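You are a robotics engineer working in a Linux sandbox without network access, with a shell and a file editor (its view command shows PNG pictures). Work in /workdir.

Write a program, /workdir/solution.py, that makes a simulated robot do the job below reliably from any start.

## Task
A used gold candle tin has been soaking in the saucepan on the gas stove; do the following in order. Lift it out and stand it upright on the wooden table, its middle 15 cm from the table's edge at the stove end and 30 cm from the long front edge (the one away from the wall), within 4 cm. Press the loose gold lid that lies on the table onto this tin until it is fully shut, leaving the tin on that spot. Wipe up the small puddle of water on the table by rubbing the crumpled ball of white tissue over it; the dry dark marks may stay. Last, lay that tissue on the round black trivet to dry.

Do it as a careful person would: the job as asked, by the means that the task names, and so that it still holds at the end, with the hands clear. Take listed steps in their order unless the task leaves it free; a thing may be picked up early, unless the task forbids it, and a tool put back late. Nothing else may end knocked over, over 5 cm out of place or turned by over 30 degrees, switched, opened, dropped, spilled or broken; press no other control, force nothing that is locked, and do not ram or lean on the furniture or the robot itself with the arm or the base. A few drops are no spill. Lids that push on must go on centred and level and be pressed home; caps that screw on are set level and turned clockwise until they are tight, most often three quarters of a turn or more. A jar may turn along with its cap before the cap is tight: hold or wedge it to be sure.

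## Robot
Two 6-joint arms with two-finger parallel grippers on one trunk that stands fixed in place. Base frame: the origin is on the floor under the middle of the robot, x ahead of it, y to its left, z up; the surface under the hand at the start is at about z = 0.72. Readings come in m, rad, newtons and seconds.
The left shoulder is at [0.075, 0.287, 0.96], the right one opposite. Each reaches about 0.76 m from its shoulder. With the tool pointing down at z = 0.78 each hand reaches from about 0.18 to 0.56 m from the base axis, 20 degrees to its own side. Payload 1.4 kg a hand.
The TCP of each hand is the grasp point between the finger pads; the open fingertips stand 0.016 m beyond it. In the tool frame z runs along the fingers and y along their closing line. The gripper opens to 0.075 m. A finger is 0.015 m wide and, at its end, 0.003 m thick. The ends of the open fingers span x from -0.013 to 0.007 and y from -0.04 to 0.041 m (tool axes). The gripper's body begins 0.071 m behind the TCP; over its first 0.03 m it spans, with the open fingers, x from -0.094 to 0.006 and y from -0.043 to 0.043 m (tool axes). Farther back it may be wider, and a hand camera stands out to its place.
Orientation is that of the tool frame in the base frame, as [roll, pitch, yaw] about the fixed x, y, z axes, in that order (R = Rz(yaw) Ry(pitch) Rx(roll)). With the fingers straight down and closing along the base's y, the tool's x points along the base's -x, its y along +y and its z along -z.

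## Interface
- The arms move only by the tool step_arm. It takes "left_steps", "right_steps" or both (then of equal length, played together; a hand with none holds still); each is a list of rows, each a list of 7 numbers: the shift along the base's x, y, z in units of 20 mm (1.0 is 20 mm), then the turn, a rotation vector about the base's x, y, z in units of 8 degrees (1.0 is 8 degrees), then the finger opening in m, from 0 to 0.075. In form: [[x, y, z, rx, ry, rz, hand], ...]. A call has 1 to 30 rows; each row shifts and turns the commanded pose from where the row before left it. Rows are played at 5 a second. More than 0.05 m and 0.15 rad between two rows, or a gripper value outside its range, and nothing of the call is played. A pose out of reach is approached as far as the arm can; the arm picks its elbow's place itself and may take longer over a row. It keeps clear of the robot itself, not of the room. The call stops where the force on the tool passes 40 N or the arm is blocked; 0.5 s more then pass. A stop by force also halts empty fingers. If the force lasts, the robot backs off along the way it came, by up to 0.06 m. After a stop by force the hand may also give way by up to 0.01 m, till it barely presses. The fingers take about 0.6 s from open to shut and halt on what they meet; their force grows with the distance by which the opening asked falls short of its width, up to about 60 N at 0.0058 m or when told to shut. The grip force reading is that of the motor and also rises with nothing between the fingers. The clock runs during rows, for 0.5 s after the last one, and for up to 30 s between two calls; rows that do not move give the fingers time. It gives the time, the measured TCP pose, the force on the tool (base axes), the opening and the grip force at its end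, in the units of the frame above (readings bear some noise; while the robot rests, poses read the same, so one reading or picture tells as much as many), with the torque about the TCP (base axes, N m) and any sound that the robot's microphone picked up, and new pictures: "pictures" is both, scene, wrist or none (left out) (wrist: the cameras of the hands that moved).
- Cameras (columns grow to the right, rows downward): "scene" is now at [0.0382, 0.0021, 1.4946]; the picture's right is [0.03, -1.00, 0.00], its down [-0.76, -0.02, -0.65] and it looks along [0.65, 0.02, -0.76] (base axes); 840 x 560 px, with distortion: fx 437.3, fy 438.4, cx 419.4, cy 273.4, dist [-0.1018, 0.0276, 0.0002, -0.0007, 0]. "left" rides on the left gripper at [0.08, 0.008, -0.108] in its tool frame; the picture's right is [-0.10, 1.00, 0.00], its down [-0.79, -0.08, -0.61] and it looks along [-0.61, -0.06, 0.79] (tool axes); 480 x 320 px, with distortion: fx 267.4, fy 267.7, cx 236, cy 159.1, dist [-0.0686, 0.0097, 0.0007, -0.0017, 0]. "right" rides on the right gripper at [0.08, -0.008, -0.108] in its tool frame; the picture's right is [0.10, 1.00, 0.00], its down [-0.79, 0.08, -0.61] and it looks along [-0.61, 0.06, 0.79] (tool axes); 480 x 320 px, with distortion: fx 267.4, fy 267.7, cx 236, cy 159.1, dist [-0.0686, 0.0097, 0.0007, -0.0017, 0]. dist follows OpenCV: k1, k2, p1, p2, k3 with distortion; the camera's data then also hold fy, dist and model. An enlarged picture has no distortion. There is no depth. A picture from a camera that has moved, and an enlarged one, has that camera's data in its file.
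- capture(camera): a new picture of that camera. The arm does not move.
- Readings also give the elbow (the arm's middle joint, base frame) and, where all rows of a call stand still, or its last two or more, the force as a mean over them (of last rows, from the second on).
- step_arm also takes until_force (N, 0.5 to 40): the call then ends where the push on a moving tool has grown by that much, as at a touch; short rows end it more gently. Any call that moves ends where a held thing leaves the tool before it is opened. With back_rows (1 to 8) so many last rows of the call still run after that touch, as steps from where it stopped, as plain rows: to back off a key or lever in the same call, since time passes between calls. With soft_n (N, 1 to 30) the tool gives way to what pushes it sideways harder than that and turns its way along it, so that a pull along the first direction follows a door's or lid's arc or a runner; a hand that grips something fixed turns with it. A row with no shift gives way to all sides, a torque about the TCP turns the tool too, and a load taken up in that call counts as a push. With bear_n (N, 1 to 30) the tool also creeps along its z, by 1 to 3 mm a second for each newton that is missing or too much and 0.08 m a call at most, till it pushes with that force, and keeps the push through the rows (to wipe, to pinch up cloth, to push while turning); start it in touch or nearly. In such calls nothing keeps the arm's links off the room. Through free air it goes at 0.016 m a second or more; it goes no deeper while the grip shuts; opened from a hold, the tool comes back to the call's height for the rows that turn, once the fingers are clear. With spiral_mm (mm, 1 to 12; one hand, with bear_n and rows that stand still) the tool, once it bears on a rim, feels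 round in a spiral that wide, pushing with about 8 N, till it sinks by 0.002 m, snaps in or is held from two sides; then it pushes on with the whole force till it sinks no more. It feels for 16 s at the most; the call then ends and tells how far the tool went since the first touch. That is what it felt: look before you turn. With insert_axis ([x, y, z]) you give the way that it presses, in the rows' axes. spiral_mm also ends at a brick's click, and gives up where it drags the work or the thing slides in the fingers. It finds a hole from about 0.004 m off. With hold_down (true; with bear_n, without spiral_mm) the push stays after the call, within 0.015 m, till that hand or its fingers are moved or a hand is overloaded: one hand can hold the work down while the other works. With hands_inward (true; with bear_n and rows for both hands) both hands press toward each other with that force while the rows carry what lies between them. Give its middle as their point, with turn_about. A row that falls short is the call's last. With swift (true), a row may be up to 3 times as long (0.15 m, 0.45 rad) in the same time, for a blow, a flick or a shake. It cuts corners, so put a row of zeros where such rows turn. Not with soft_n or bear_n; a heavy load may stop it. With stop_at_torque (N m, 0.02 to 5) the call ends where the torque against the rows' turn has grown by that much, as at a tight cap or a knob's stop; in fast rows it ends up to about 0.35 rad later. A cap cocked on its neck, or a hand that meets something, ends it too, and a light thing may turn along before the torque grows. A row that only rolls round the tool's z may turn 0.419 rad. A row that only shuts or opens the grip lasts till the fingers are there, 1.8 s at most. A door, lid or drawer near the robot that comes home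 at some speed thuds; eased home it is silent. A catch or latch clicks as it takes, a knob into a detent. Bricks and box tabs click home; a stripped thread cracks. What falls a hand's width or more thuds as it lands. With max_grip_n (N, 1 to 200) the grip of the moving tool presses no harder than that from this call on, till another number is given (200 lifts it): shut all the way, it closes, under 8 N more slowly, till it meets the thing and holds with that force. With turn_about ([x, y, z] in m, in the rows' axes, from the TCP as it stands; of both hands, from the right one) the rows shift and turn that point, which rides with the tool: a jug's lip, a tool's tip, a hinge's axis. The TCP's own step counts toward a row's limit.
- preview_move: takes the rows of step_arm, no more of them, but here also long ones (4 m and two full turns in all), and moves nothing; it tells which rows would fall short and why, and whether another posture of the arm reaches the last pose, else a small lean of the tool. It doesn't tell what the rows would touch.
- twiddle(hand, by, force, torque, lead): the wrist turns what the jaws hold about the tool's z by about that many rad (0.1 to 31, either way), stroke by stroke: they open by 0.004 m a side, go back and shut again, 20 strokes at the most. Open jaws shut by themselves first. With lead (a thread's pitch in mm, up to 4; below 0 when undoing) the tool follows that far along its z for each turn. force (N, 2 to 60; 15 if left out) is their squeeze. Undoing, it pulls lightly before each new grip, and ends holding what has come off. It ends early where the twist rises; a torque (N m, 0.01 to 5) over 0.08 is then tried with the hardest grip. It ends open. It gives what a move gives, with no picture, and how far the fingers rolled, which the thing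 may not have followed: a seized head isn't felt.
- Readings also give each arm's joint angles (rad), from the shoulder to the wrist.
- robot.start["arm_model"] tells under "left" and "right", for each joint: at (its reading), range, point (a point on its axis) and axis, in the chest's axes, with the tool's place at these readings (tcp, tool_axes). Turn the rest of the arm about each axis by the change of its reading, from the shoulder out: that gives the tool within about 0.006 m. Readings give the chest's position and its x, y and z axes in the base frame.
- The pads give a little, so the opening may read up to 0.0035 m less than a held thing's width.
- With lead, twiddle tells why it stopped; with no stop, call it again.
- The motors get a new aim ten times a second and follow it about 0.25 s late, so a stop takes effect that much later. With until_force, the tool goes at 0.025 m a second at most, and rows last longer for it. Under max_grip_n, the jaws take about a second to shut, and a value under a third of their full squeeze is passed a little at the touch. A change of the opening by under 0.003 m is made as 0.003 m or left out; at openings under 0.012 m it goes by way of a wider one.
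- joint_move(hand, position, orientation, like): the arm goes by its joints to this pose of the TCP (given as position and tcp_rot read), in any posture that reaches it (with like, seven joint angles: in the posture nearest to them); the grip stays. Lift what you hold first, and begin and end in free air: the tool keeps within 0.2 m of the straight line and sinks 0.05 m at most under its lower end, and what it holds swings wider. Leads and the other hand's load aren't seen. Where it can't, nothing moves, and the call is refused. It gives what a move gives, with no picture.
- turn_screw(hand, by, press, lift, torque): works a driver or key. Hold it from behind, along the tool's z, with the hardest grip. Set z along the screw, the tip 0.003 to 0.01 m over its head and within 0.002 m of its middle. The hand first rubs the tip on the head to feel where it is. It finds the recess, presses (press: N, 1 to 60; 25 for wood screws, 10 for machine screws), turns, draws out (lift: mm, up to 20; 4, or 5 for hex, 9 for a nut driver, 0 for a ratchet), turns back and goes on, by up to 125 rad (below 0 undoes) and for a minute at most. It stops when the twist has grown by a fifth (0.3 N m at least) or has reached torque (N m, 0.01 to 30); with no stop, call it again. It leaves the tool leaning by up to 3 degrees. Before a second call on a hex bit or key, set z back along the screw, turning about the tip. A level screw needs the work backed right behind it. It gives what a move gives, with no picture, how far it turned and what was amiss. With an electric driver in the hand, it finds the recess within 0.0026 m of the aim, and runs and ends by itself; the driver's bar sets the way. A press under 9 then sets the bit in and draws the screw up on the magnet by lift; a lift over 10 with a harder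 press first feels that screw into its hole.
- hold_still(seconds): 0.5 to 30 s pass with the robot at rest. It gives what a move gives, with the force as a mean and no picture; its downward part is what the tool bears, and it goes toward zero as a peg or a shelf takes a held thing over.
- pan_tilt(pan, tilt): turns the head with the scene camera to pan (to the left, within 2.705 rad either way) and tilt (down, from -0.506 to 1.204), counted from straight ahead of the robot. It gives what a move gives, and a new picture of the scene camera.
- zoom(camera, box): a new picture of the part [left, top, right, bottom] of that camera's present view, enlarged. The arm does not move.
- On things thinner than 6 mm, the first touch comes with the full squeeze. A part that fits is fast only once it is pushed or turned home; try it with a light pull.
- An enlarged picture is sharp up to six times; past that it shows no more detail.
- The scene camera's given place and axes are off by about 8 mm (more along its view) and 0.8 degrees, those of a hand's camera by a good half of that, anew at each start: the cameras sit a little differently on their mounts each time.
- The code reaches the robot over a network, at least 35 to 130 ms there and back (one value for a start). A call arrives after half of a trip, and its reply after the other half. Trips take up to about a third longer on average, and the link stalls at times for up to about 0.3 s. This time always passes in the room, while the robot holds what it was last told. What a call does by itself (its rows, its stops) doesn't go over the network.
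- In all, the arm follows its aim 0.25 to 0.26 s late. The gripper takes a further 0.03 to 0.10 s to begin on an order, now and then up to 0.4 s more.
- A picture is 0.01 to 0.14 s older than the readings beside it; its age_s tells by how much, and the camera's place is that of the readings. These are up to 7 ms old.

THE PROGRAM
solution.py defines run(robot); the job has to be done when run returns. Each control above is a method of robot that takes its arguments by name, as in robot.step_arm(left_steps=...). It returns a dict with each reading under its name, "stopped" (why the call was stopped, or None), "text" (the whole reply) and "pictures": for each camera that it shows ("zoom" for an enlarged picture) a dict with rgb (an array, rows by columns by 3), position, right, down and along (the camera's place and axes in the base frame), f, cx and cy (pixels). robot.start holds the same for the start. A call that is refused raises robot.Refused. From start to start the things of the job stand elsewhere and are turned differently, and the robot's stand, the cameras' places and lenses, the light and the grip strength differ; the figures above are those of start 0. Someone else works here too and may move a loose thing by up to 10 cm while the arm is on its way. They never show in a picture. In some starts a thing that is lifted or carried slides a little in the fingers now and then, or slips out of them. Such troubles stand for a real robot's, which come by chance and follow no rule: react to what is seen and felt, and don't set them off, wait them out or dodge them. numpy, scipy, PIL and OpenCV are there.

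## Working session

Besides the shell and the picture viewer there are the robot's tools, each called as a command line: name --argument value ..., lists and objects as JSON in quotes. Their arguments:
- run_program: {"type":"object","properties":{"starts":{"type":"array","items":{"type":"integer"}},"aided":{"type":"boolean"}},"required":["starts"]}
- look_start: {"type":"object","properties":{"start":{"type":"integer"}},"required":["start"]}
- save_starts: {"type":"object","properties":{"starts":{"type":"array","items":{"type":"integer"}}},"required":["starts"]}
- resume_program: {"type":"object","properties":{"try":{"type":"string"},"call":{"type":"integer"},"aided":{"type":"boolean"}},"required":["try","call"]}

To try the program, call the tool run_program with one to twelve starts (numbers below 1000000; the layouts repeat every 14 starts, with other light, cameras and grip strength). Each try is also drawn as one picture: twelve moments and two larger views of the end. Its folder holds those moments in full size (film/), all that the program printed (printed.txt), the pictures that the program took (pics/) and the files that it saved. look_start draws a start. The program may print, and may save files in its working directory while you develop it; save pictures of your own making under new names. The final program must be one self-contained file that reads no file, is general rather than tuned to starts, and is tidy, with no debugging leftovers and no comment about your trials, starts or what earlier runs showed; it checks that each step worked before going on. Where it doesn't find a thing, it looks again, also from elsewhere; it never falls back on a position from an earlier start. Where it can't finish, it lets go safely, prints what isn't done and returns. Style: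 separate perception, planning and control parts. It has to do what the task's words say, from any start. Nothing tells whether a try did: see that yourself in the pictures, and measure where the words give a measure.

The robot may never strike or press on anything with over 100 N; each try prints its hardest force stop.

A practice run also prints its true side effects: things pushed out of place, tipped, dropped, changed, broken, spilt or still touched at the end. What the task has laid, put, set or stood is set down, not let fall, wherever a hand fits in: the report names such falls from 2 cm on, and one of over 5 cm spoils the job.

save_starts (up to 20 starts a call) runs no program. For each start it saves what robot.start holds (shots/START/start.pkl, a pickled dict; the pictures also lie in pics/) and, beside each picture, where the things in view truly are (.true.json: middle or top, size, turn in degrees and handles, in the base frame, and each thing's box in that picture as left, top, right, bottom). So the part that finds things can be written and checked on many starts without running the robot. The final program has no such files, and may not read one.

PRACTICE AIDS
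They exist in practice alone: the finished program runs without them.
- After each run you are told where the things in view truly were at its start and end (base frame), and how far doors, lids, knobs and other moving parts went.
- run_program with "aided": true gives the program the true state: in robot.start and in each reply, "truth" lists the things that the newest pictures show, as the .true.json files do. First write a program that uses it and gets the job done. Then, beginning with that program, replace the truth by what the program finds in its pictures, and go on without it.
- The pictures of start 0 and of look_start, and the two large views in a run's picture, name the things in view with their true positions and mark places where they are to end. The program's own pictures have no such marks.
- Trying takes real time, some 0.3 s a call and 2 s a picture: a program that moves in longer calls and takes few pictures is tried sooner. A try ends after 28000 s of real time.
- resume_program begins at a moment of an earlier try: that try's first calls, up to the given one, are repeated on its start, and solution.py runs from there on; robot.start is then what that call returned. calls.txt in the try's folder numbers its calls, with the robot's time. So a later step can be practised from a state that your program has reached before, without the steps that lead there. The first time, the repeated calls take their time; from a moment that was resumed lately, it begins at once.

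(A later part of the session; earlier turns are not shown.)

View /workdir/dev/m0.png

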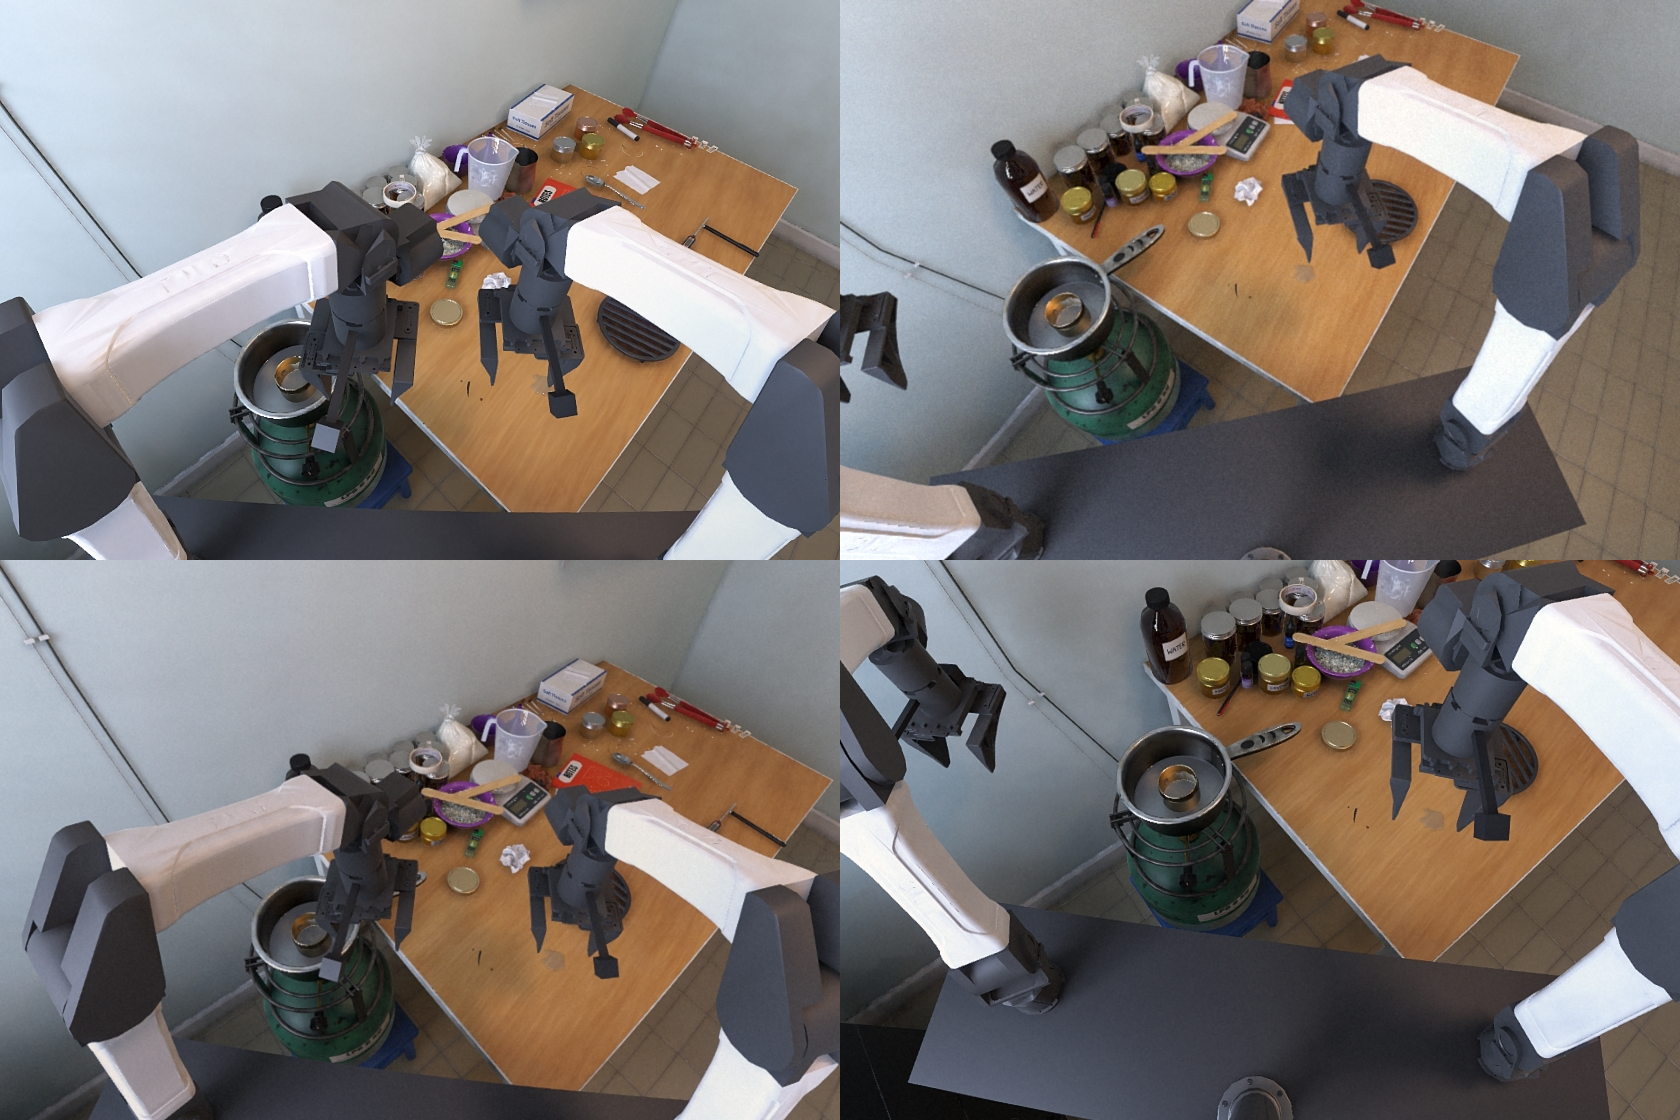

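View /workdir/dev/m1.png

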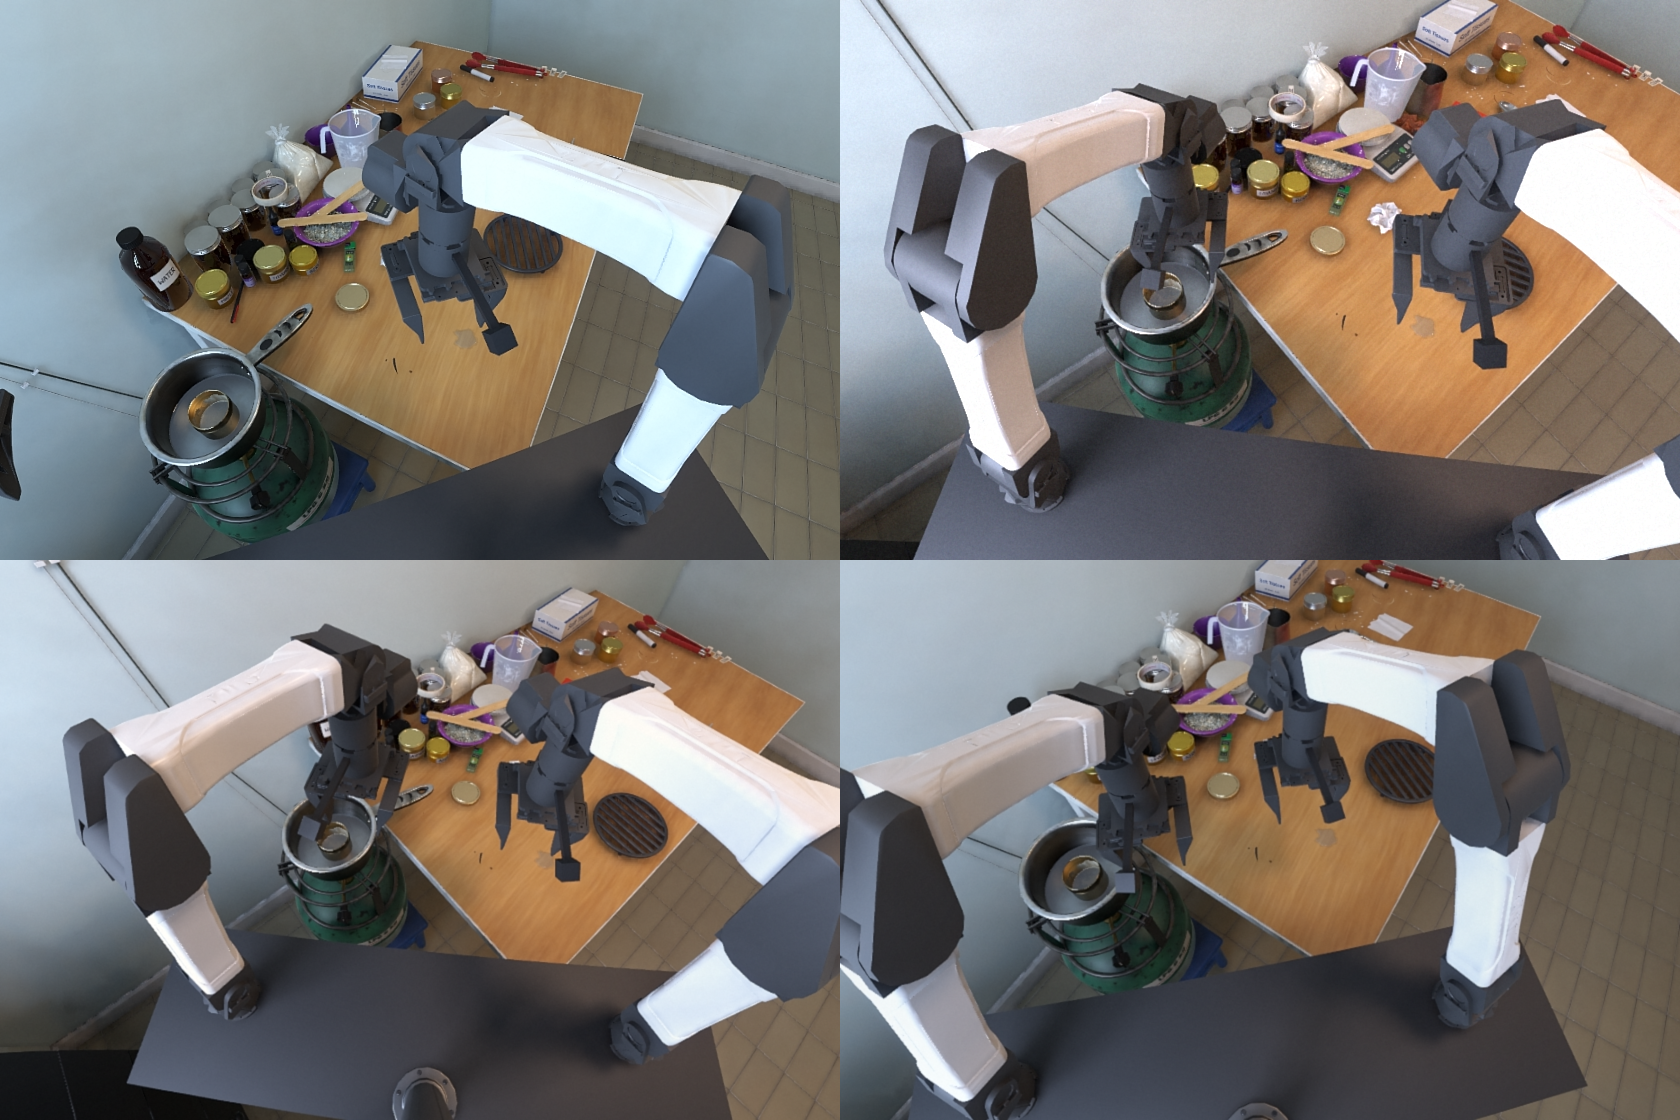

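View /workdir/dev/m2.png

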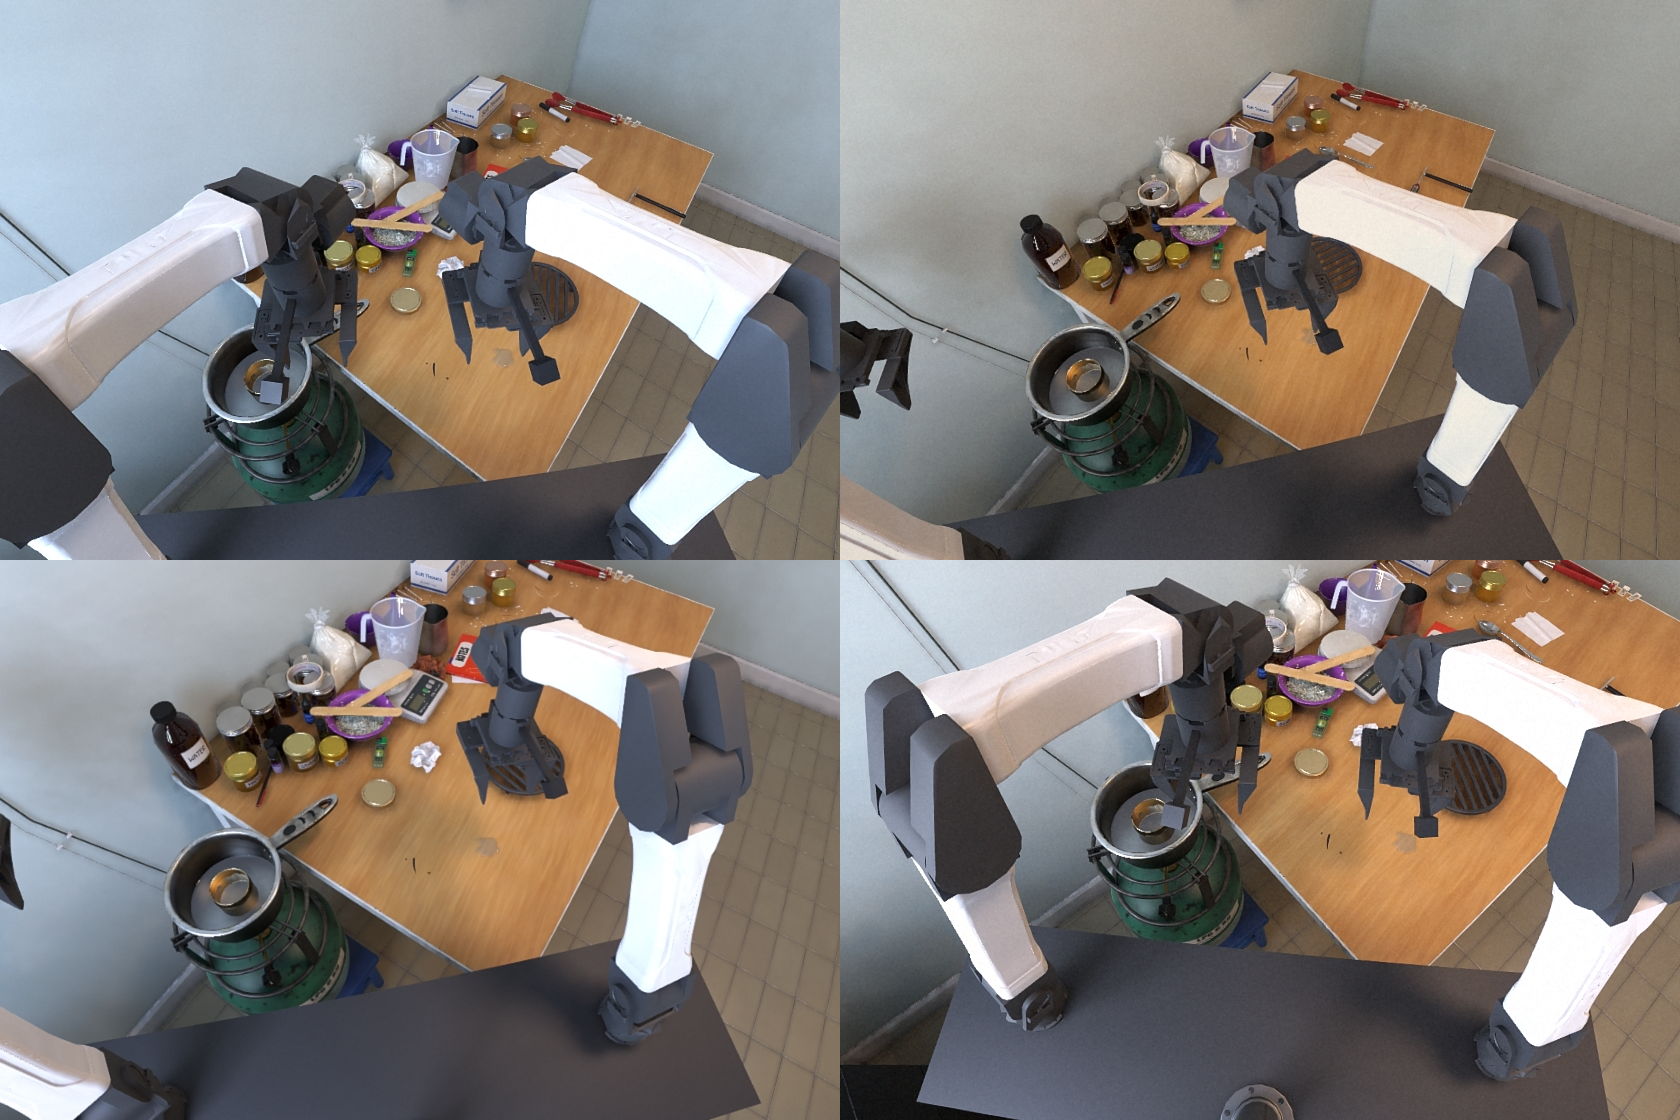

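```bash
cd /workdir; cat > dev/kin.py <<'E'
import numpy as np, pickle
from scipy.spatial.transform import Rotation as Rot
from scipy.optimize import least_squares
class Kin:
    def __init__(s, start, side):
        m=start['arm_model'][side]
        s.at=np.array(m['at']); s.rng=np.array(m['range']); s.pt=np.array(m['point']); s.ax=np.array(m['axis'])
        s.tcp=np.array(m['tcp']); s.R0=Rot.from_matrix(np.array(m['tool_axes']).T).as_matrix()
        s.chest=np.array(start['chest position'])
        s.idx=[0,1,3,4,5,6]
    def fk(s,q,pts=False):
        R=np.eye(3); t=np.zeros(3); P=[]
        for i in s.idx:
            P.append(R@s.pt[i]+t+s.chest)
            a=s.ax[i]/np.linalg.norm(s.ax[i])
            Ri=Rot.from_rotvec(a*(q[i]-s.at[i])).as_matrix()
            t=t+R@(s.pt[i]-Ri@s.pt[i]); R=R@Ri
        if pts: return P
        return R@s.tcp+t+s.chest, R@s.R0
    def ik(s,p,R,q0=None):
        q0=s.at.copy() if q0 is None else np.array(q0,float)
        def full(x):
            q=np.zeros(7); q[s.idx]=x; return q
        def f(x):
            a,b=s.fk(full(x)); return np.r_[a-p,0.2*Rot.from_matrix(b@R.T).as_rotvec()]
        lo,hi=s.rng[s.idx].T
        r=least_squares(f,np.clip(q0[s.idx],lo+1e-3,hi-1e-3),bounds=(lo,hi))
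        return full(r.x),np.linalg.norm(r.fun)
def toolR(yaw,tilt):
    # yaw: heading of -x tool (horizontal); tilt: fingers lean toward heading
    return Rot.from_euler('z',yaw).as_matrix()@Rot.from_euler('y',-tilt).as_matrix()@np.diag([-1.,1,-1])
if __name__=='__main__':
    st=pickle.load(open('shots/0/start.pkl','rb'))
    K={s:Kin(st,s) for s in('left','right')}
    for name,side,p in [('lid','right',(0.615,-0.007,0.735)),('lid0','right',(0.58,-0.042,0.735)),('tissue','right',(0.694,-0.121,0.735)),('goal','left',(0.48,-0.127,0.76)),('goal0','left',(0.445,-0.092,0.76)),('goalR','right',(0.48,-0.056,0.78)),('trivet','right',(0.6,-0.45,0.77))]:
        p=np.array(p); sh=np.array([0.06,0.3 if side=='left' else -0.3]); rad=np.arctan2(*(p[:2]-sh)[::-1])
        print(name,side,'radial',np.degrees(rad).round(), 'dist',np.linalg.norm(p[:2]-sh).round(3))
        print('      ',' '.join('%5d'%t for t in range(-50,51,10)))
        for dy in range(-150,151,30):
            row=[]
            for t in range(-50,51,10):
                R=toolR(rad+np.radians(dy),np.radians(t))
                q,e=K[side].ik(p,R,[np.sign(-sh[1])*rad,0.9,0,1.2,1,1.57,0])
                row.append('%5.2f'%q[3] if e<1e-3 else '    .')
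            print('%5d '%dy,' '.join(row))
E
python3 dev/kin.py
```

```text
lid right radial 28.0 dist 0.628
         -50   -40   -30   -20   -10     0    10    20    30    40    50
 -150      .     .     .     .     .     .     .     .     .     .     .
 -120      .     .     .     .     .     .     .     .     .     .     .
  -90      .     .     .     .     .     .     .     .     .     .     .
  -60      .     .     .     .     .     .     .     .     .     .     .
  -30      .     .     .     .     .     .     .     .     .  0.69  1.06
    0      .     .     .     .     .     .     .     .     .  0.92  1.24
   30      .     .     .     .     .     .     .     .     .  0.69  1.06
   60      .     .     .     .     .     .     .     .     .     .     .
   90      .     .     .     .     .     .     .     .     .     .     .
  120      .     .     .     .     .     .     .     .     .     .     .
  150      .     .     .     .     .     .     .     .     .     .     .
lid0 right radial 26.0 dist 0.58
         -50   -40   -30   -20   -10     0    10    20    30    40    50
 -150      .     .     .     .     .     .     .     .     .     .     .
 -120   0.93  0.88  0.77  0.58     .     .     .     .     .     .     .
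  -90      .     .     .     .     .     .     .     .     .     .     .
  -60      .     .     .     .     .     .     .     .     .  0.67  0.89
  -30      .     .     .     .     .     .     .     .  0.88  1.21  1.43
    0      .     .     .     .     .     .     .     .  1.01  1.34  1.57
   30      .     .     .     .     .     .     .     .  0.88  1.21  1.43
   60      .     .     .     .     .     .     .     .     .  0.67  0.89
   90      .     .     .     .     .     .     .     .     .     .     .
  120   0.93  0.88  0.77  0.58     .     .     .     .     .     .     .
  150      .     .     .     .     .     .     .     .     .     .     .
tissue right radial 16.0 dist 0.659
         -50   -40   -30   -20   -10     0    10    20    30    40    50
 -150      .     .     .     .     .     .     .     .     .     .     .
 -120      .     .     .     .     .     .     .     .     .     .     .
  -90      .     .     .     .     .     .     .     .     .     .     .
  -60      .     .     .     .     .     .     .     .     .     .     .
  -30      .     .     .     .     .     .     .     .     .     .  0.67
    0      .     .     .     .     .     .     .     .     .     .  0.95
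   30      .     .     .     .     .     .     .     .     .     .  0.67
   60      .     .     .     .     .     .     .     .     .     .     .
   90      .     .     .     .     .     .     .     .     .     .     .
  120      .     .     .     .     .     .     .     .     .     .     .
  150      .     .     .     .     .     .     .     .     .     .     .
goal left radial -45.0 dist 0.599
         -50   -40   -30   -20   -10     0    10    20    30    40    50
 -150      .     .     .     .     .     .     .     .     .     .     .
 -120   0.76  0.65  0.09     .     .     .     .     .     .     .     .
  -90      .     .     .     .     .     .     .     .     .     .     .
  -60      .     .     .     .     .     .     .     .     .     .  0.62
  -30      .     .     .     .     .     .     .     .  0.58  1.05  1.31
    0      .     .     .     .     .     .     .     .  0.78  1.20  1.46
   30      .     .     .     .     .     .     .     .  0.58  1.05  1.31
   60      .     .     .     .     .     .     .     .     .     .  0.62
   90      .     .     .     .     .     .     .     .     .     .     .
  120   0.76  0.64  0.38     .     .     .     .     .     .     .     .
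  150      .     .     .     .     .     .     .     .     .     .     .
goal0 left radial -46.0 dist 0.549
         -50   -40   -30   -20   -10     0    10    20    30    40    50
 -150      .     .     .     .     .     .     .     .     .     .     .
 -120   1.24  1.19  1.12  1.01  0.84  0.54     .     .     .     .     .
  -90      .     .     .     .     .     .     .     .     .     .     .
  -60      .     .     .     .     .     .     .  0.52  0.86  1.05  1.19
  -30      .     .     .     .     .     .     .  0.81  1.19  1.44  1.64
    0      .     .     .     .     .     .     .  0.88  1.28  1.55  1.76
   30      .     .     .     .     .     .     .  0.81  1.19  1.44  1.64
   60      .     .     .     .     .     .     .  0.52  0.86  1.05  1.19
   90      .     .     .     .     .     .     .     .     .     .     .
  120   1.24  1.19  1.12  1.01  0.84  0.54     .     .     .     .     .
  150      .     .     .     .     .     .     .     .     .     .     .
goalR right radial 30.0 dist 0.486
         -50   -40   -30   -20   -10     0    10    20    30    40    50
 -150      .     .     .     .     .     .     .     .     .     .     .
 -120   1.65  1.62  1.57  1.50  1.40  1.27     .     .     .     .     .
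  -90      .  0.70  0.87  0.97  1.04  1.08  1.09  1.08  1.04  0.96  0.83
  -60      .     .     .     .  0.32  0.84  1.08  1.26  1.40  1.52  1.61
  -30      .     .     .     .     .  0.60  1.08  1.38  1.62  1.82  1.98
    0      .     .     .     .     .  0.45  1.08  1.42  1.69  1.91  2.09
   30      .     .     .     .     .  0.60  1.08  1.38  1.62  1.82  1.98
   60      .     .     .     .  0.32  0.84  1.08  1.26  1.40  1.52  1.61
   90   0.37  0.70  0.87  0.97  1.04  1.08  1.09  1.08  1.04  0.96  0.83
  120   1.65  1.62  1.57  1.50  1.40  1.27     .     .     .     .     .
  150      .     .     .     .     .     .     .     .     .     .     .
trivet right radial -16.0 dist 0.56
         -50   -40   -30   -20   -10     0    10    20    30    40    50
 -150      .     .     .     .     .     .     .     .     .     .     .
 -120   1.16  1.10  1.02  0.88  0.66     .     .     .     .     .     .
  -90      .     .     .     .     .     .     .     .     .     .     .
  -60      .     .     .     .     .     .     .     .  0.68  0.93  1.09
  -30      .     .     .     .     .     .     .  0.60  1.08  1.36  1.57
    0      .     .     .     .     .     .     .  0.71  1.18  1.48  1.70
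   30      .     .     .     .     .     .     .  0.60  1.08  1.36  1.57
   60      .     .     .     .     .     .     .     .  0.68  0.93  1.09
   90      .     .     .     .     .     .     .     .     .     .     .
  120   1.16  1.10  1.02  0.88  0.66     .     .     .     .     .     .
  150      .     .     .     .     .     .     .     .     .     .     .
```

```bash
cd /workdir; cat > dev/base.py <<'E'
import numpy as np, pickle, cv2
from scipy.spatial.transform import Rotation as Rot
class Log:
    def __init__(s,robot):
        s.r=robot; s.start=robot.start; s.Refused=robot.Refused; s.n=0; s.last=robot.start
        pickle.dump(('start',{},robot.start),open('log.pkl','wb'))
    def __getattr__(s,name):
        f=getattr(s.r,name)
        def g(**kw):
            out=f(**kw); s.n+=1
            with open('log.pkl','ab') as h: pickle.dump((name,kw,out),h)
            if 'left_position' in out: s.last=out
            return out
        return g
def toolR(yaw,tilt):
    return Rot.from_euler('z',yaw).as_matrix()@Rot.from_euler('y',-tilt).as_matrix()@np.diag([-1.,1,-1])
def pose(b,side):
    return np.array(b.last[side+'_position']),Rot.from_euler('xyz',b.last[side+'_tcp_rot']).as_matrix()
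def goto(b,side,p,R,gap,step=0.03,it=1,**kw):
    for k in range(it):
        p0,R0=pose(b,side); d=np.array(p)-p0; w=Rot.from_matrix(R@R0.T).as_rotvec()
        n=int(max(1,np.ceil(np.linalg.norm(d)/step),np.ceil(np.linalg.norm(w)/0.12)))
        row=list(d/n/0.02)+list(w/n/np.radians(8))+[gap]
        rows=[[float(v) for v in row]]*n+[[0,0,0,0,0,0,gap]]
        while rows:
            o=b.step_arm(**{side+'_steps':rows[:30]},**kw); rows=rows[30:]
        p1,R1=pose(b,side)
        print(b.n,side,'err mm',((p1-p)*1e3).round(1),'deg',np.degrees(Rot.from_matrix(R1@R.T).as_rotvec()).round(1),'F',o[side+'_ft_force'],'q',o[side+'_joint angles'],o['stopped'])
    return o
def project(pic,P):
    M=np.array([pic['right'],pic['down'],pic['along']]); c=(np.atleast_2d(P)-pic['position'])@M.T
    K=np.array([[pic['f'],0,pic['cx']],[0,pic.get('fy',pic['f']),pic['cy']],[0,0,1.]])
    return cv2.projectPoints(c.astype(float),np.zeros(3),np.zeros(3),K,np.array(pic.get('dist',np.zeros(5)),float))[0].reshape(-1,2)
def zoom_at(b,cam,pic,P,half):
    u,v=project(pic,P)[0]; H,W=pic['rgb'].shape[:2]
    box=[int(max(0,u-half*1.5)),int(max(0,v-half)),int(min(W,u+half*1.5)),int(min(H,v+half))]
    return b.zoom(camera=cam,box=box)
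E
cat > dev/e1.py <<'E'
def run(robot):
    b=Log(robot); r=np.radians
    goto(b,'left',[0.26,0.48,0.99],toolR(r(20),0),0.075,it=2)
    goto(b,'right',[0.24,-0.52,0.99],toolR(r(-30),0),0.075,it=2)
    o=b.pan_tilt(pan=-0.1,tilt=1.0); print(o['text']); pic=o['pictures']['scene']
    print(o['truth'])
    for P,h in [((0.389,0.233,0.79),60),((0.58,-0.042,0.726),47),((0.658,-0.157,0.73),47),((0.45,-0.18,0.72),60)]:
        o=zoom_at(b,'scene',pic,P,h)
    print(o['text']); print({k:v for k,v in o['pictures']['zoom'].items() if k!='rgb'},o['pictures']['zoom']['rgb'].shape)
    R=toolR(r(26),r(33))
    goto(b,'right',[0.45,-0.15,0.9],R,0.075)
    o=goto(b,'right',[0.565,-0.05,0.79],R,0.075,it=3,pictures='both'); print(o['text'])
    b.zoom(camera='right',box=[0,0,480,320])
    b.zoom(camera='right',box=[120,40,360,200])
    for g in (0.04,0.0,0.075):
        o=b.step_arm(right_steps=[[0,0,0,0,0,0,g]]*5); print(o['text'])
        b.zoom(camera='right',box=[120,40,360,200])
    goto(b,'right',[0.45,-0.2,0.9],R,0.075)
    R=toolR(r(-12),r(25))
    goto(b,'left',[0.37,0.237,0.95],R,0.075)
    o=goto(b,'left',[0.375,0.236,0.88],R,0.075,it=3,pictures='both')
    b.zoom(camera='left',box=[120,40,360,200])
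    print(b.preview_move(left_steps=[[20,0,0,0,0,0,0.075]])['text'])
E
cat dev/base.py dev/e1.py > solution.py
```

```text
(no output)
```

run_program --starts '[0]' --aided true

```text
start 0: the program ran to its end; ended at 33 s after 28 calls; force stops 0; side effects: none; picture: runs/002_start0/film.png
truly, at the start (base frame, m): used tin middle [0.389, 0.233, 0.775], turned -45.0 degrees; table middle top [0.601, -0.177, 0.72], turned -45.0 degrees; crumpled tissue middle [0.658, -0.157, 0.729], its own corners [[0.613, -0.15, 0.726], [0.663, -0.19, 0.72], [0.699, -0.158, 0.72], [0.656, -0.124, 0.721]], 61% lying open; trivet top [0.556, -0.457, 0.738], turned -122.0 degrees; saucepan middle [0.431, 0.176, 0.785], turned -57.0 degrees; tin lid middle [0.58, -0.042, 0.726], turned -45.0 degrees; gas knob middle [0.272, 0.213, 0.644], turned to -0.0 degrees (shut 0.0, open -120.0)
truly, at the end (base frame, m): used tin middle [0.389, 0.233, 0.775], turned -45.0 degrees; table middle top [0.601, -0.177, 0.72], turned -45.0 degrees; crumpled tissue middle [0.658, -0.157, 0.729], its own corners [[0.613, -0.15, 0.726], [0.663, -0.19, 0.72], [0.699, -0.158, 0.72], [0.656, -0.124, 0.721]], 61% lying open; trivet top [0.556, -0.457, 0.738], turned -122.0 degrees; saucepan middle [0.431, 0.176, 0.785], turned -57.0 degrees; gas knob middle [0.272, 0.213, 0.644], turned to -0.0 degrees (shut 0.0, open -120.0); tin lid middle [0.58, -0.042, 0.726], turned -45.0 degrees; pen cap middle [0.623, 0.198, 0.724], turned -108.0 degrees; trivet middle [0.556, -0.457, 0.729], turned -122.0 degrees; lighter middle [0.69, -0.062, 0.726], turned -15.0 degrees; tin lid middle [0.677, 0.226, 0.769], turned -47.0 degrees; candle tin middle [0.677, 0.226, 0.747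], turned -47.0 degrees; fineliner pen middle [0.66, 0.187, 0.724], turned -108.0 degrees; bottle cap middle [0.692, 0.158, 0.772], turned -37.0 degrees; bottle cap middle [0.712, 0.326, 0.907], turned -45.0 degrees; oil bottle middle [0.692, 0.158, 0.749], turned -37.0 degrees
truly, parts that move: gas knob turns from 0 (shut) to -120 (open) degrees: -0 at the start, -0 to -0 on the way, -0 at the end; lighter button slides from 0 (shut) to 4 (open) mm: -0 at the start, -0 to -0 on the way, -0 at the end; scale power button slides from 0 (shut) to 1 (open) mm: -0 at the start, -0 to -0 on the way, -0 at the end
1, 0.9895]
left_tcp_rot: [-3.14, 0.002, -2.793]
left_ft_force: [-2.1, -2.6, -1.4]
left_mean force: [-2.08, -2.3, -1.57]
left_moment: [0.0, 0.03, 0.06]
left_finger_gap: 0.075
left_grip_force: 0.0
left_joint angles: [-0.682, 0.148, 0.0, 1.628, 1.365, 1.569, -0.333]
left_elbow: [0.1058, 0.337, 1.2209]
right_position: [0.5659, -0.0498, 0.7907]
right_tcp_rot: [-3.14, 0.579, -2.69]
right_ft_force: [0.8, 0.0, 2.2]
right_mean force: [0.93, 0.02, 1.57]
right_moment: [-0.02, 0.06, 0.0]
right_finger_gap: 0.0
right_grip_force: 45.7
right_joint angles: [0.461, 0.96, 0.0, 1.239, 0.363, 1.576, 0.007]
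right_elbow: [0.2719, -0.195, 1.111]
right joints allow a turn about the tool's z of: [2.094, -2.094]
chest position: [-0.0001, -0.0, 0.96]
chest axes: [[1.0, 0.0, 0.0], [0.0, 1.0, 0.0], [0.0, 0.0, 1.0]]
head pan, tilt: [-0.101, 1.0]
time: 24.3
left_position: [0.2602, 0.481, 0.9895]
left_tcp_rot: [-3.14, 0.002, -2.793]
left_ft_force: [-1.6, -2.8, -2.8]
left_mean force: [-1.83, -2.43, -1.51]
left_moment: [0.04, 0.02, 0.04]
left_finger_gap: 0.075
left_grip_force: 0.0
left_joint angles: [-0.682, 0.148, 0.0, 1.628, 1.365, 1.569, -0.333]
left_elbow: [0.1058, 0.337, 1.2209]
right_position: [0.5659, -0.0498, 0.7907]
right_tcp_rot: [-3.14, 0.579, -2.69]
right_ft_force: [0.9, 0.3, 1.2]
right_mean force: [0.88, -0.12, 1.62]
right_moment: [-0.01, 0.05, 0.01]
right_finger_gap: 0.075
right_grip_force: 0.0
right_joint angles: [0.461, 0.96, 0.0, 1.239, 0.363, 1.576, 0.007]
right_elbow: [0.2719, -0.195, 1.111]
right joints allow a turn about the tool's z of: [2.094, -2.094]
chest position: [-0.0001, -0.0, 0.96]
chest axes: [[1.0, 0.0, 0.0], [0.0, 1.0, 0.0], [0.0, 0.0, 1.0]]
head pan, tilt: [-0.101, 1.0]
22 right err mm [ -0.4  -0.3 -10.2] deg [-0.4  0.1  0. ] F [3.6, 1.5, 0.3] q [0.223, 0.229, 0.0, 1.993, 0.36, 1.454, -0.197] None
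23 left err mm [1.7 2.3 4.3] deg [-0.1 -0.3  0.1] F [1.3, 1.2, 1.8] q [0.19, -0.058, 0.0, 2.0, 0.757, 1.564, -0.014] None
24 left err mm [0.6 0.9 1.1] deg [-0.2 -0.5  0.1] F [0.7, 0.4, 2.4] q [0.195, 0.037, 0.0, 2.213, 0.449, 1.564, -0.01] None
25 left err mm [-0.9 -0.4 -2.4] deg [ 0.2  0.1 -0. ] F [-2.7, 0.5, 0.4] q [0.202, 0.049, 0.0, 2.211, 0.449, 1.571, -0.007] None
26 left err mm [-2.3 -0.3 -2.7] deg [ 0.2  0.6 -0.1] F [-2.1, 0.2, -0.3] q [0.202, 0.049, 0.0, 2.211, 0.456, 1.569, -0.007] None
left hand would fall short: row 1 (row 1: the arm can't take that pose from this posture; short by 0.143 m and 0.0 rad; no clear posture reaches the last pose from here)
```

```bash
cd /workdir/runs/002_start0; ls . pics; grep -E "err mm|^\{" printed.txt; cat calls.txt | head -40; sed -n 5,32p printed.txt | cut -c1-400
```

```text
.:
calls.txt
film
film.png
log.pkl
pics
printed.txt
solution.py

pics:
000_left.json
000_left.png
000_right.json
000_right.png
000_scene.json
000_scene.png
006_scene.json
006_scene.png
007_zoom.json
007_zoom.png
008_zoom.json
008_zoom.png
009_zoom.json
009_zoom.png
010_zoom.json
010_zoom.png
012_right.json
012_right.png
012_scene.json
012_scene.png
013_right.json
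013_right.png
013_scene.json
013_scene.png
014_right.json
014_right.png
014_scene.json
014_scene.png
015_zoom.json
015_zoom.png
016_zoom.json
016_zoom.png
018_zoom.json
018_zoom.png
020_zoom.json
020_zoom.png
023_zoom.json
023_zoom.png
027_left.json
027_left.png
027_scene.json
027_scene.png
028_left.json
028_left.png
028_scene.json
028_scene.png
029_left.json
029_left.png
029_scene.json
029_scene.png
030_zoom.json
030_zoom.png
1 left err mm [-0.8 -3.8 -1.4] deg [-0.2  0.2 -0. ] F [-4.9, -4.2, -3.4] q [-0.672, 0.136, 0.0, 1.646, 1.363, 1.571, -0.323] None
2 left err mm [ 0.2  1.  -0.6] deg [-0.  -0.1 -0. ] F [-1.7, -3.0, -2.0] q [-0.682, 0.148, 0.0, 1.628, 1.365, 1.569, -0.333] None
3 right err mm [-1.4  2.1  1.6] deg [-0.3 -0.  -0.2] F [-2.8, 5.6, -3.3] q [-0.836, 0.192, 0.0, 1.567, 1.377, 1.573, -0.309] None
4 right err mm [-0.2  0.4 -0.2] deg [-0.   0.  -0.1] F [-2.4, 3.5, -2.1] q [-0.838, 0.204, 0.0, 1.56, 1.377, 1.571, -0.311] None
{'position': array([ 0.029 , -0.0076,  1.4839]), 'right': array([-0.1008, -0.9949,  0.    ]), 'down': array([-0.8373,  0.0849, -0.5401]), 'along': array([ 0.5373, -0.0545, -0.8416]), 'f': 2010.1, 'cx': 121.7, 'cy': 176.4, 'age_s': 0.108} (564, 840, 3)
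10 right err mm [-1.6 -4.7 -0.7] deg [0.2 0.8 0.3] F [-3.8, -1.4, -0.6] q [0.339, 0.26, 0.0, 1.913, 0.408, 1.499, -0.094] None
11 right err mm [5.1 2.1 6.4] deg [ 0.1 -0.9  0.1] F [-6.3, -3.8, 0.5] q [0.461, 0.96, 0.0, 1.22, 0.37, 1.576, 0.0] None
12 right err mm [0.9 0.1 0.7] deg [-0.  -0.1 -0.2] F [-5.6, -2.7, 1.2] q [0.461, 0.96, 0.0, 1.239, 0.365, 1.578, 0.007] None
13 right err mm [0.9 0.2 0.7] deg [ 0.  -0.2 -0.2] F [0.6, -0.6, 1.3] q [0.461, 0.96, 0.0, 1.239, 0.363, 1.576, 0.007] None
22 right err mm [ -0.4  -0.3 -10.2] deg [-0.4  0.1  0. ] F [3.6, 1.5, 0.3] q [0.223, 0.229, 0.0, 1.993, 0.36, 1.454, -0.197] None
23 left err mm [1.7 2.3 4.3] deg [-0.1 -0.3  0.1] F [1.3, 1.2, 1.8] q [0.19, -0.058, 0.0, 2.0, 0.757, 1.564, -0.014] None
24 left err mm [0.6 0.9 1.1] deg [-0.2 -0.5  0.1] F [0.7, 0.4, 2.4] q [0.195, 0.037, 0.0, 2.213, 0.449, 1.564, -0.01] None
25 left err mm [-0.9 -0.4 -2.4] deg [ 0.2  0.1 -0. ] F [-2.7, 0.5, 0.4] q [0.202, 0.049, 0.0, 2.211, 0.449, 1.571, -0.007] None
26 left err mm [-2.3 -0.3 -2.7] deg [ 0.2  0.6 -0.1] F [-2.1, 0.2, -0.3] q [0.202, 0.049, 0.0, 2.211, 0.456, 1.569, -0.007] None
1 3.6 s step_arm
2 4.5 s step_arm
3 8.1 s step_arm
4 9.1 s step_arm
5 10.2 s pan_tilt
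6 10.3 s zoom
7 10.3 s zoom
8 10.4 s zoom
9 10.5 s zoom
10 14.3 s step_arm
11 16.4 s step_arm
12 17.4 s step_arm
13 18.4 s step_arm
14 18.5 s zoom
15 18.5 s zoom
16 20.3 s step_arm
17 20.4 s zoom
18 22.1 s step_arm
19 22.2 s zoom
20 24.3 s step_arm
21 24.4 s zoom
22 26.8 s step_arm
23 29.5 s step_arm
24 30.9 s step_arm
25 31.9 s step_arm
26 32.9 s step_arm
27 33.0 s zoom
28 33.0 s preview_move
time: 10.2
left_position: [0.2602, 0.481, 0.9895]
left_tcp_rot: [-3.14, 0.002, -2.793]
left_ft_force: [-2.4, -2.3, -1.5]
left_moment: [-0.01, 0.03, 0.03]
left_finger_gap: 0.075
left_grip_force: 0.1
left_joint angles: [-0.682, 0.148, 0.0, 1.628, 1.365, 1.569, -0.333]
left_elbow: [0.1058, 0.337, 1.2209]
right_position: [0.2398, -0.5197, 0.9899]
right_tcp_rot: [-3.141, 0.0, 2.616]
right_ft_force: [-1.7, 3.0, -2.0]
right_moment: [-0.01, -0.03, -0.03]
right_finger_gap: 0.075
right_grip_force: 0.1
right_joint angles: [-0.838, 0.204, 0.0, 1.56, 1.377, 1.571, -0.311]
right_elbow: [0.1091, -0.3552, 1.2191]
chest position: [-0.0001, -0.0, 0.96]
chest axes: [[1.0, 0.0, 0.0], [0.0, 1.0, 0.0], [0.0, 0.0, 1.0]]
head pan, tilt: [-0.101, 1.0]
[{'name': 'used tin', 'centre': [0.389, 0.233, 0.775], 'size': [0.068, 0.068, 0.054], 'yaw': -45.0, 'tilt': 0, 'foot_top_z': [0.748, 0.802]}, {'name': 'table middle', 'top': [0.601, -0.177, 0.72], 'size': [0.48, 0.17], 'yaw': -45.0}, {'name': 'crumpled tissue', 'centre': [0.658, -0.157, 0.729], 'corners': [[0.699, -0.158, 0.72], [0.646, -0.12, 0.727], [0.613, -0.15, 0.726], [0.665, -0.19, 0.724]],
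4.60 times; it has an f, cx and cy of its own
{'position': array([ 0.029 , -0.0076,  1.4839]), 'right': array([-0.1008, -0.9949,  0.    ]), 'down': array([-0.8373,  0.0849, -0.5401]), 'along': array([ 0.5373, -0.0545, -0.8416]), 'f': 2010.1, 'cx': 121.7, 'cy': 176.4, 'age_s': 0.108} (564, 840, 3)
10 right err mm [-1.6 -4.7 -0.7] deg [0.2 0.8 0.3] F [-3.8, -1.4, -0.6] q [0.339, 0.26, 0.0, 1.913, 0.408, 1.499, -0.094] None
11 right err mm [5.1 2.1 6.4] deg [ 0.1 -0.9  0.1] F [-6.3, -3.8, 0.5] q [0.461, 0.96, 0.0, 1.22, 0.37, 1.576, 0.0] None
12 right err mm [0.9 0.1 0.7] deg [-0.  -0.1 -0.2] F [-5.6, -2.7, 1.2] q [0.461, 0.96, 0.0, 1.239, 0.365, 1.578, 0.007] None
13 right err mm [0.9 0.2 0.7] deg [ 0.  -0.2 -0.2] F [0.6, -0.6, 1.3] q [0.461, 0.96, 0.0, 1.239, 0.363, 1.576, 0.007] None
time: 18.4
```

View /workdir/runs/002_start0/pics/006_scene.png

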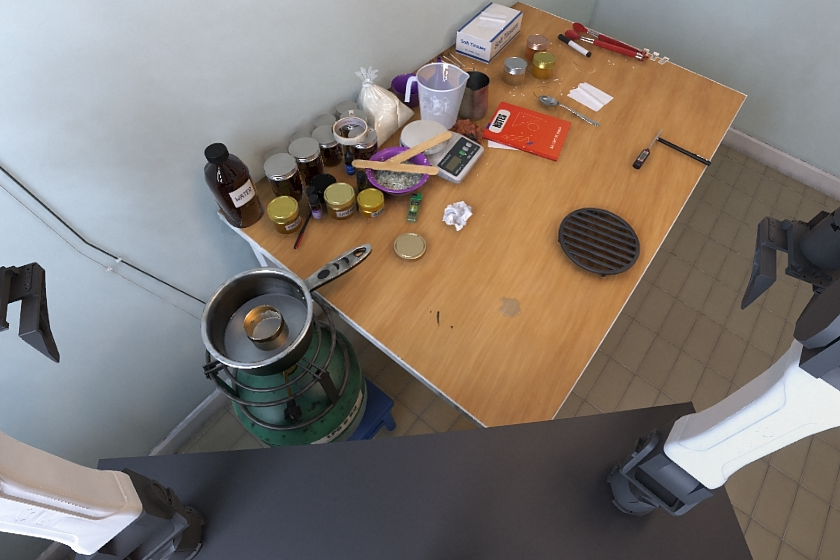

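```bash
cd /workdir; cat > dev/mont.py <<'E'
import sys
from PIL import Image
# usage: mont.py out cols width files...
out,cols,w=sys.argv[1],int(sys.argv[2]),int(sys.argv[3]); fs=sys.argv[4:]
h=w*2//3; rows=(len(fs)+cols-1)//cols
im=Image.new('RGB',(cols*w,rows*h))
for i,f in enumerate(fs):
    a=Image.open(f).convert('RGB'); k=min(w/a.width,h/a.height)
    im.paste(a.resize((int(a.width*k),int(a.height*k)),Image.LANCZOS),((i%cols)*w,(i//cols)*h))
im.save(out)
E
P=runs/002_start0/pics; python3 dev/mont.py dev/a.png 2 780 $P/007_zoom.png $P/008_zoom.png $P/009_zoom.png $P/010_zoom.png; python3 dev/mont.py dev/b.png 2 780 $P/015_zoom.png $P/016_zoom.png $P/018_zoom.png $P/020_zoom.png  $P/029_left.png $P/030_zoom.png; cat $P/015_zoom.json $P/016_zoom.json; python3 -c "
from PIL import Image
print(Image.open('$P/015_zoom.png').size,Image.open('$P/016_zoom.png').size)"
```

```text
{"position": [0.4558, -0.1108, 0.8375], "right": [-0.5074, 0.86, -0.0545], "down": [0.2581, 0.212, 0.9425], "along": [0.8222, 0.4642, -0.3296], "f": 246.0, "cx": 233.9, "cy": 159.4, "age_s": 0.114}{"position": [0.4558, -0.1108, 0.8375], "right": [-0.5074, 0.86, -0.0545], "down": [0.2581, 0.212, 0.9425], "along": [0.8222, 0.4642, -0.3296], "f": 519.8, "cx": 230.9, "cy": 238.9, "age_s": 0.108}(480, 320) (480, 320)
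```

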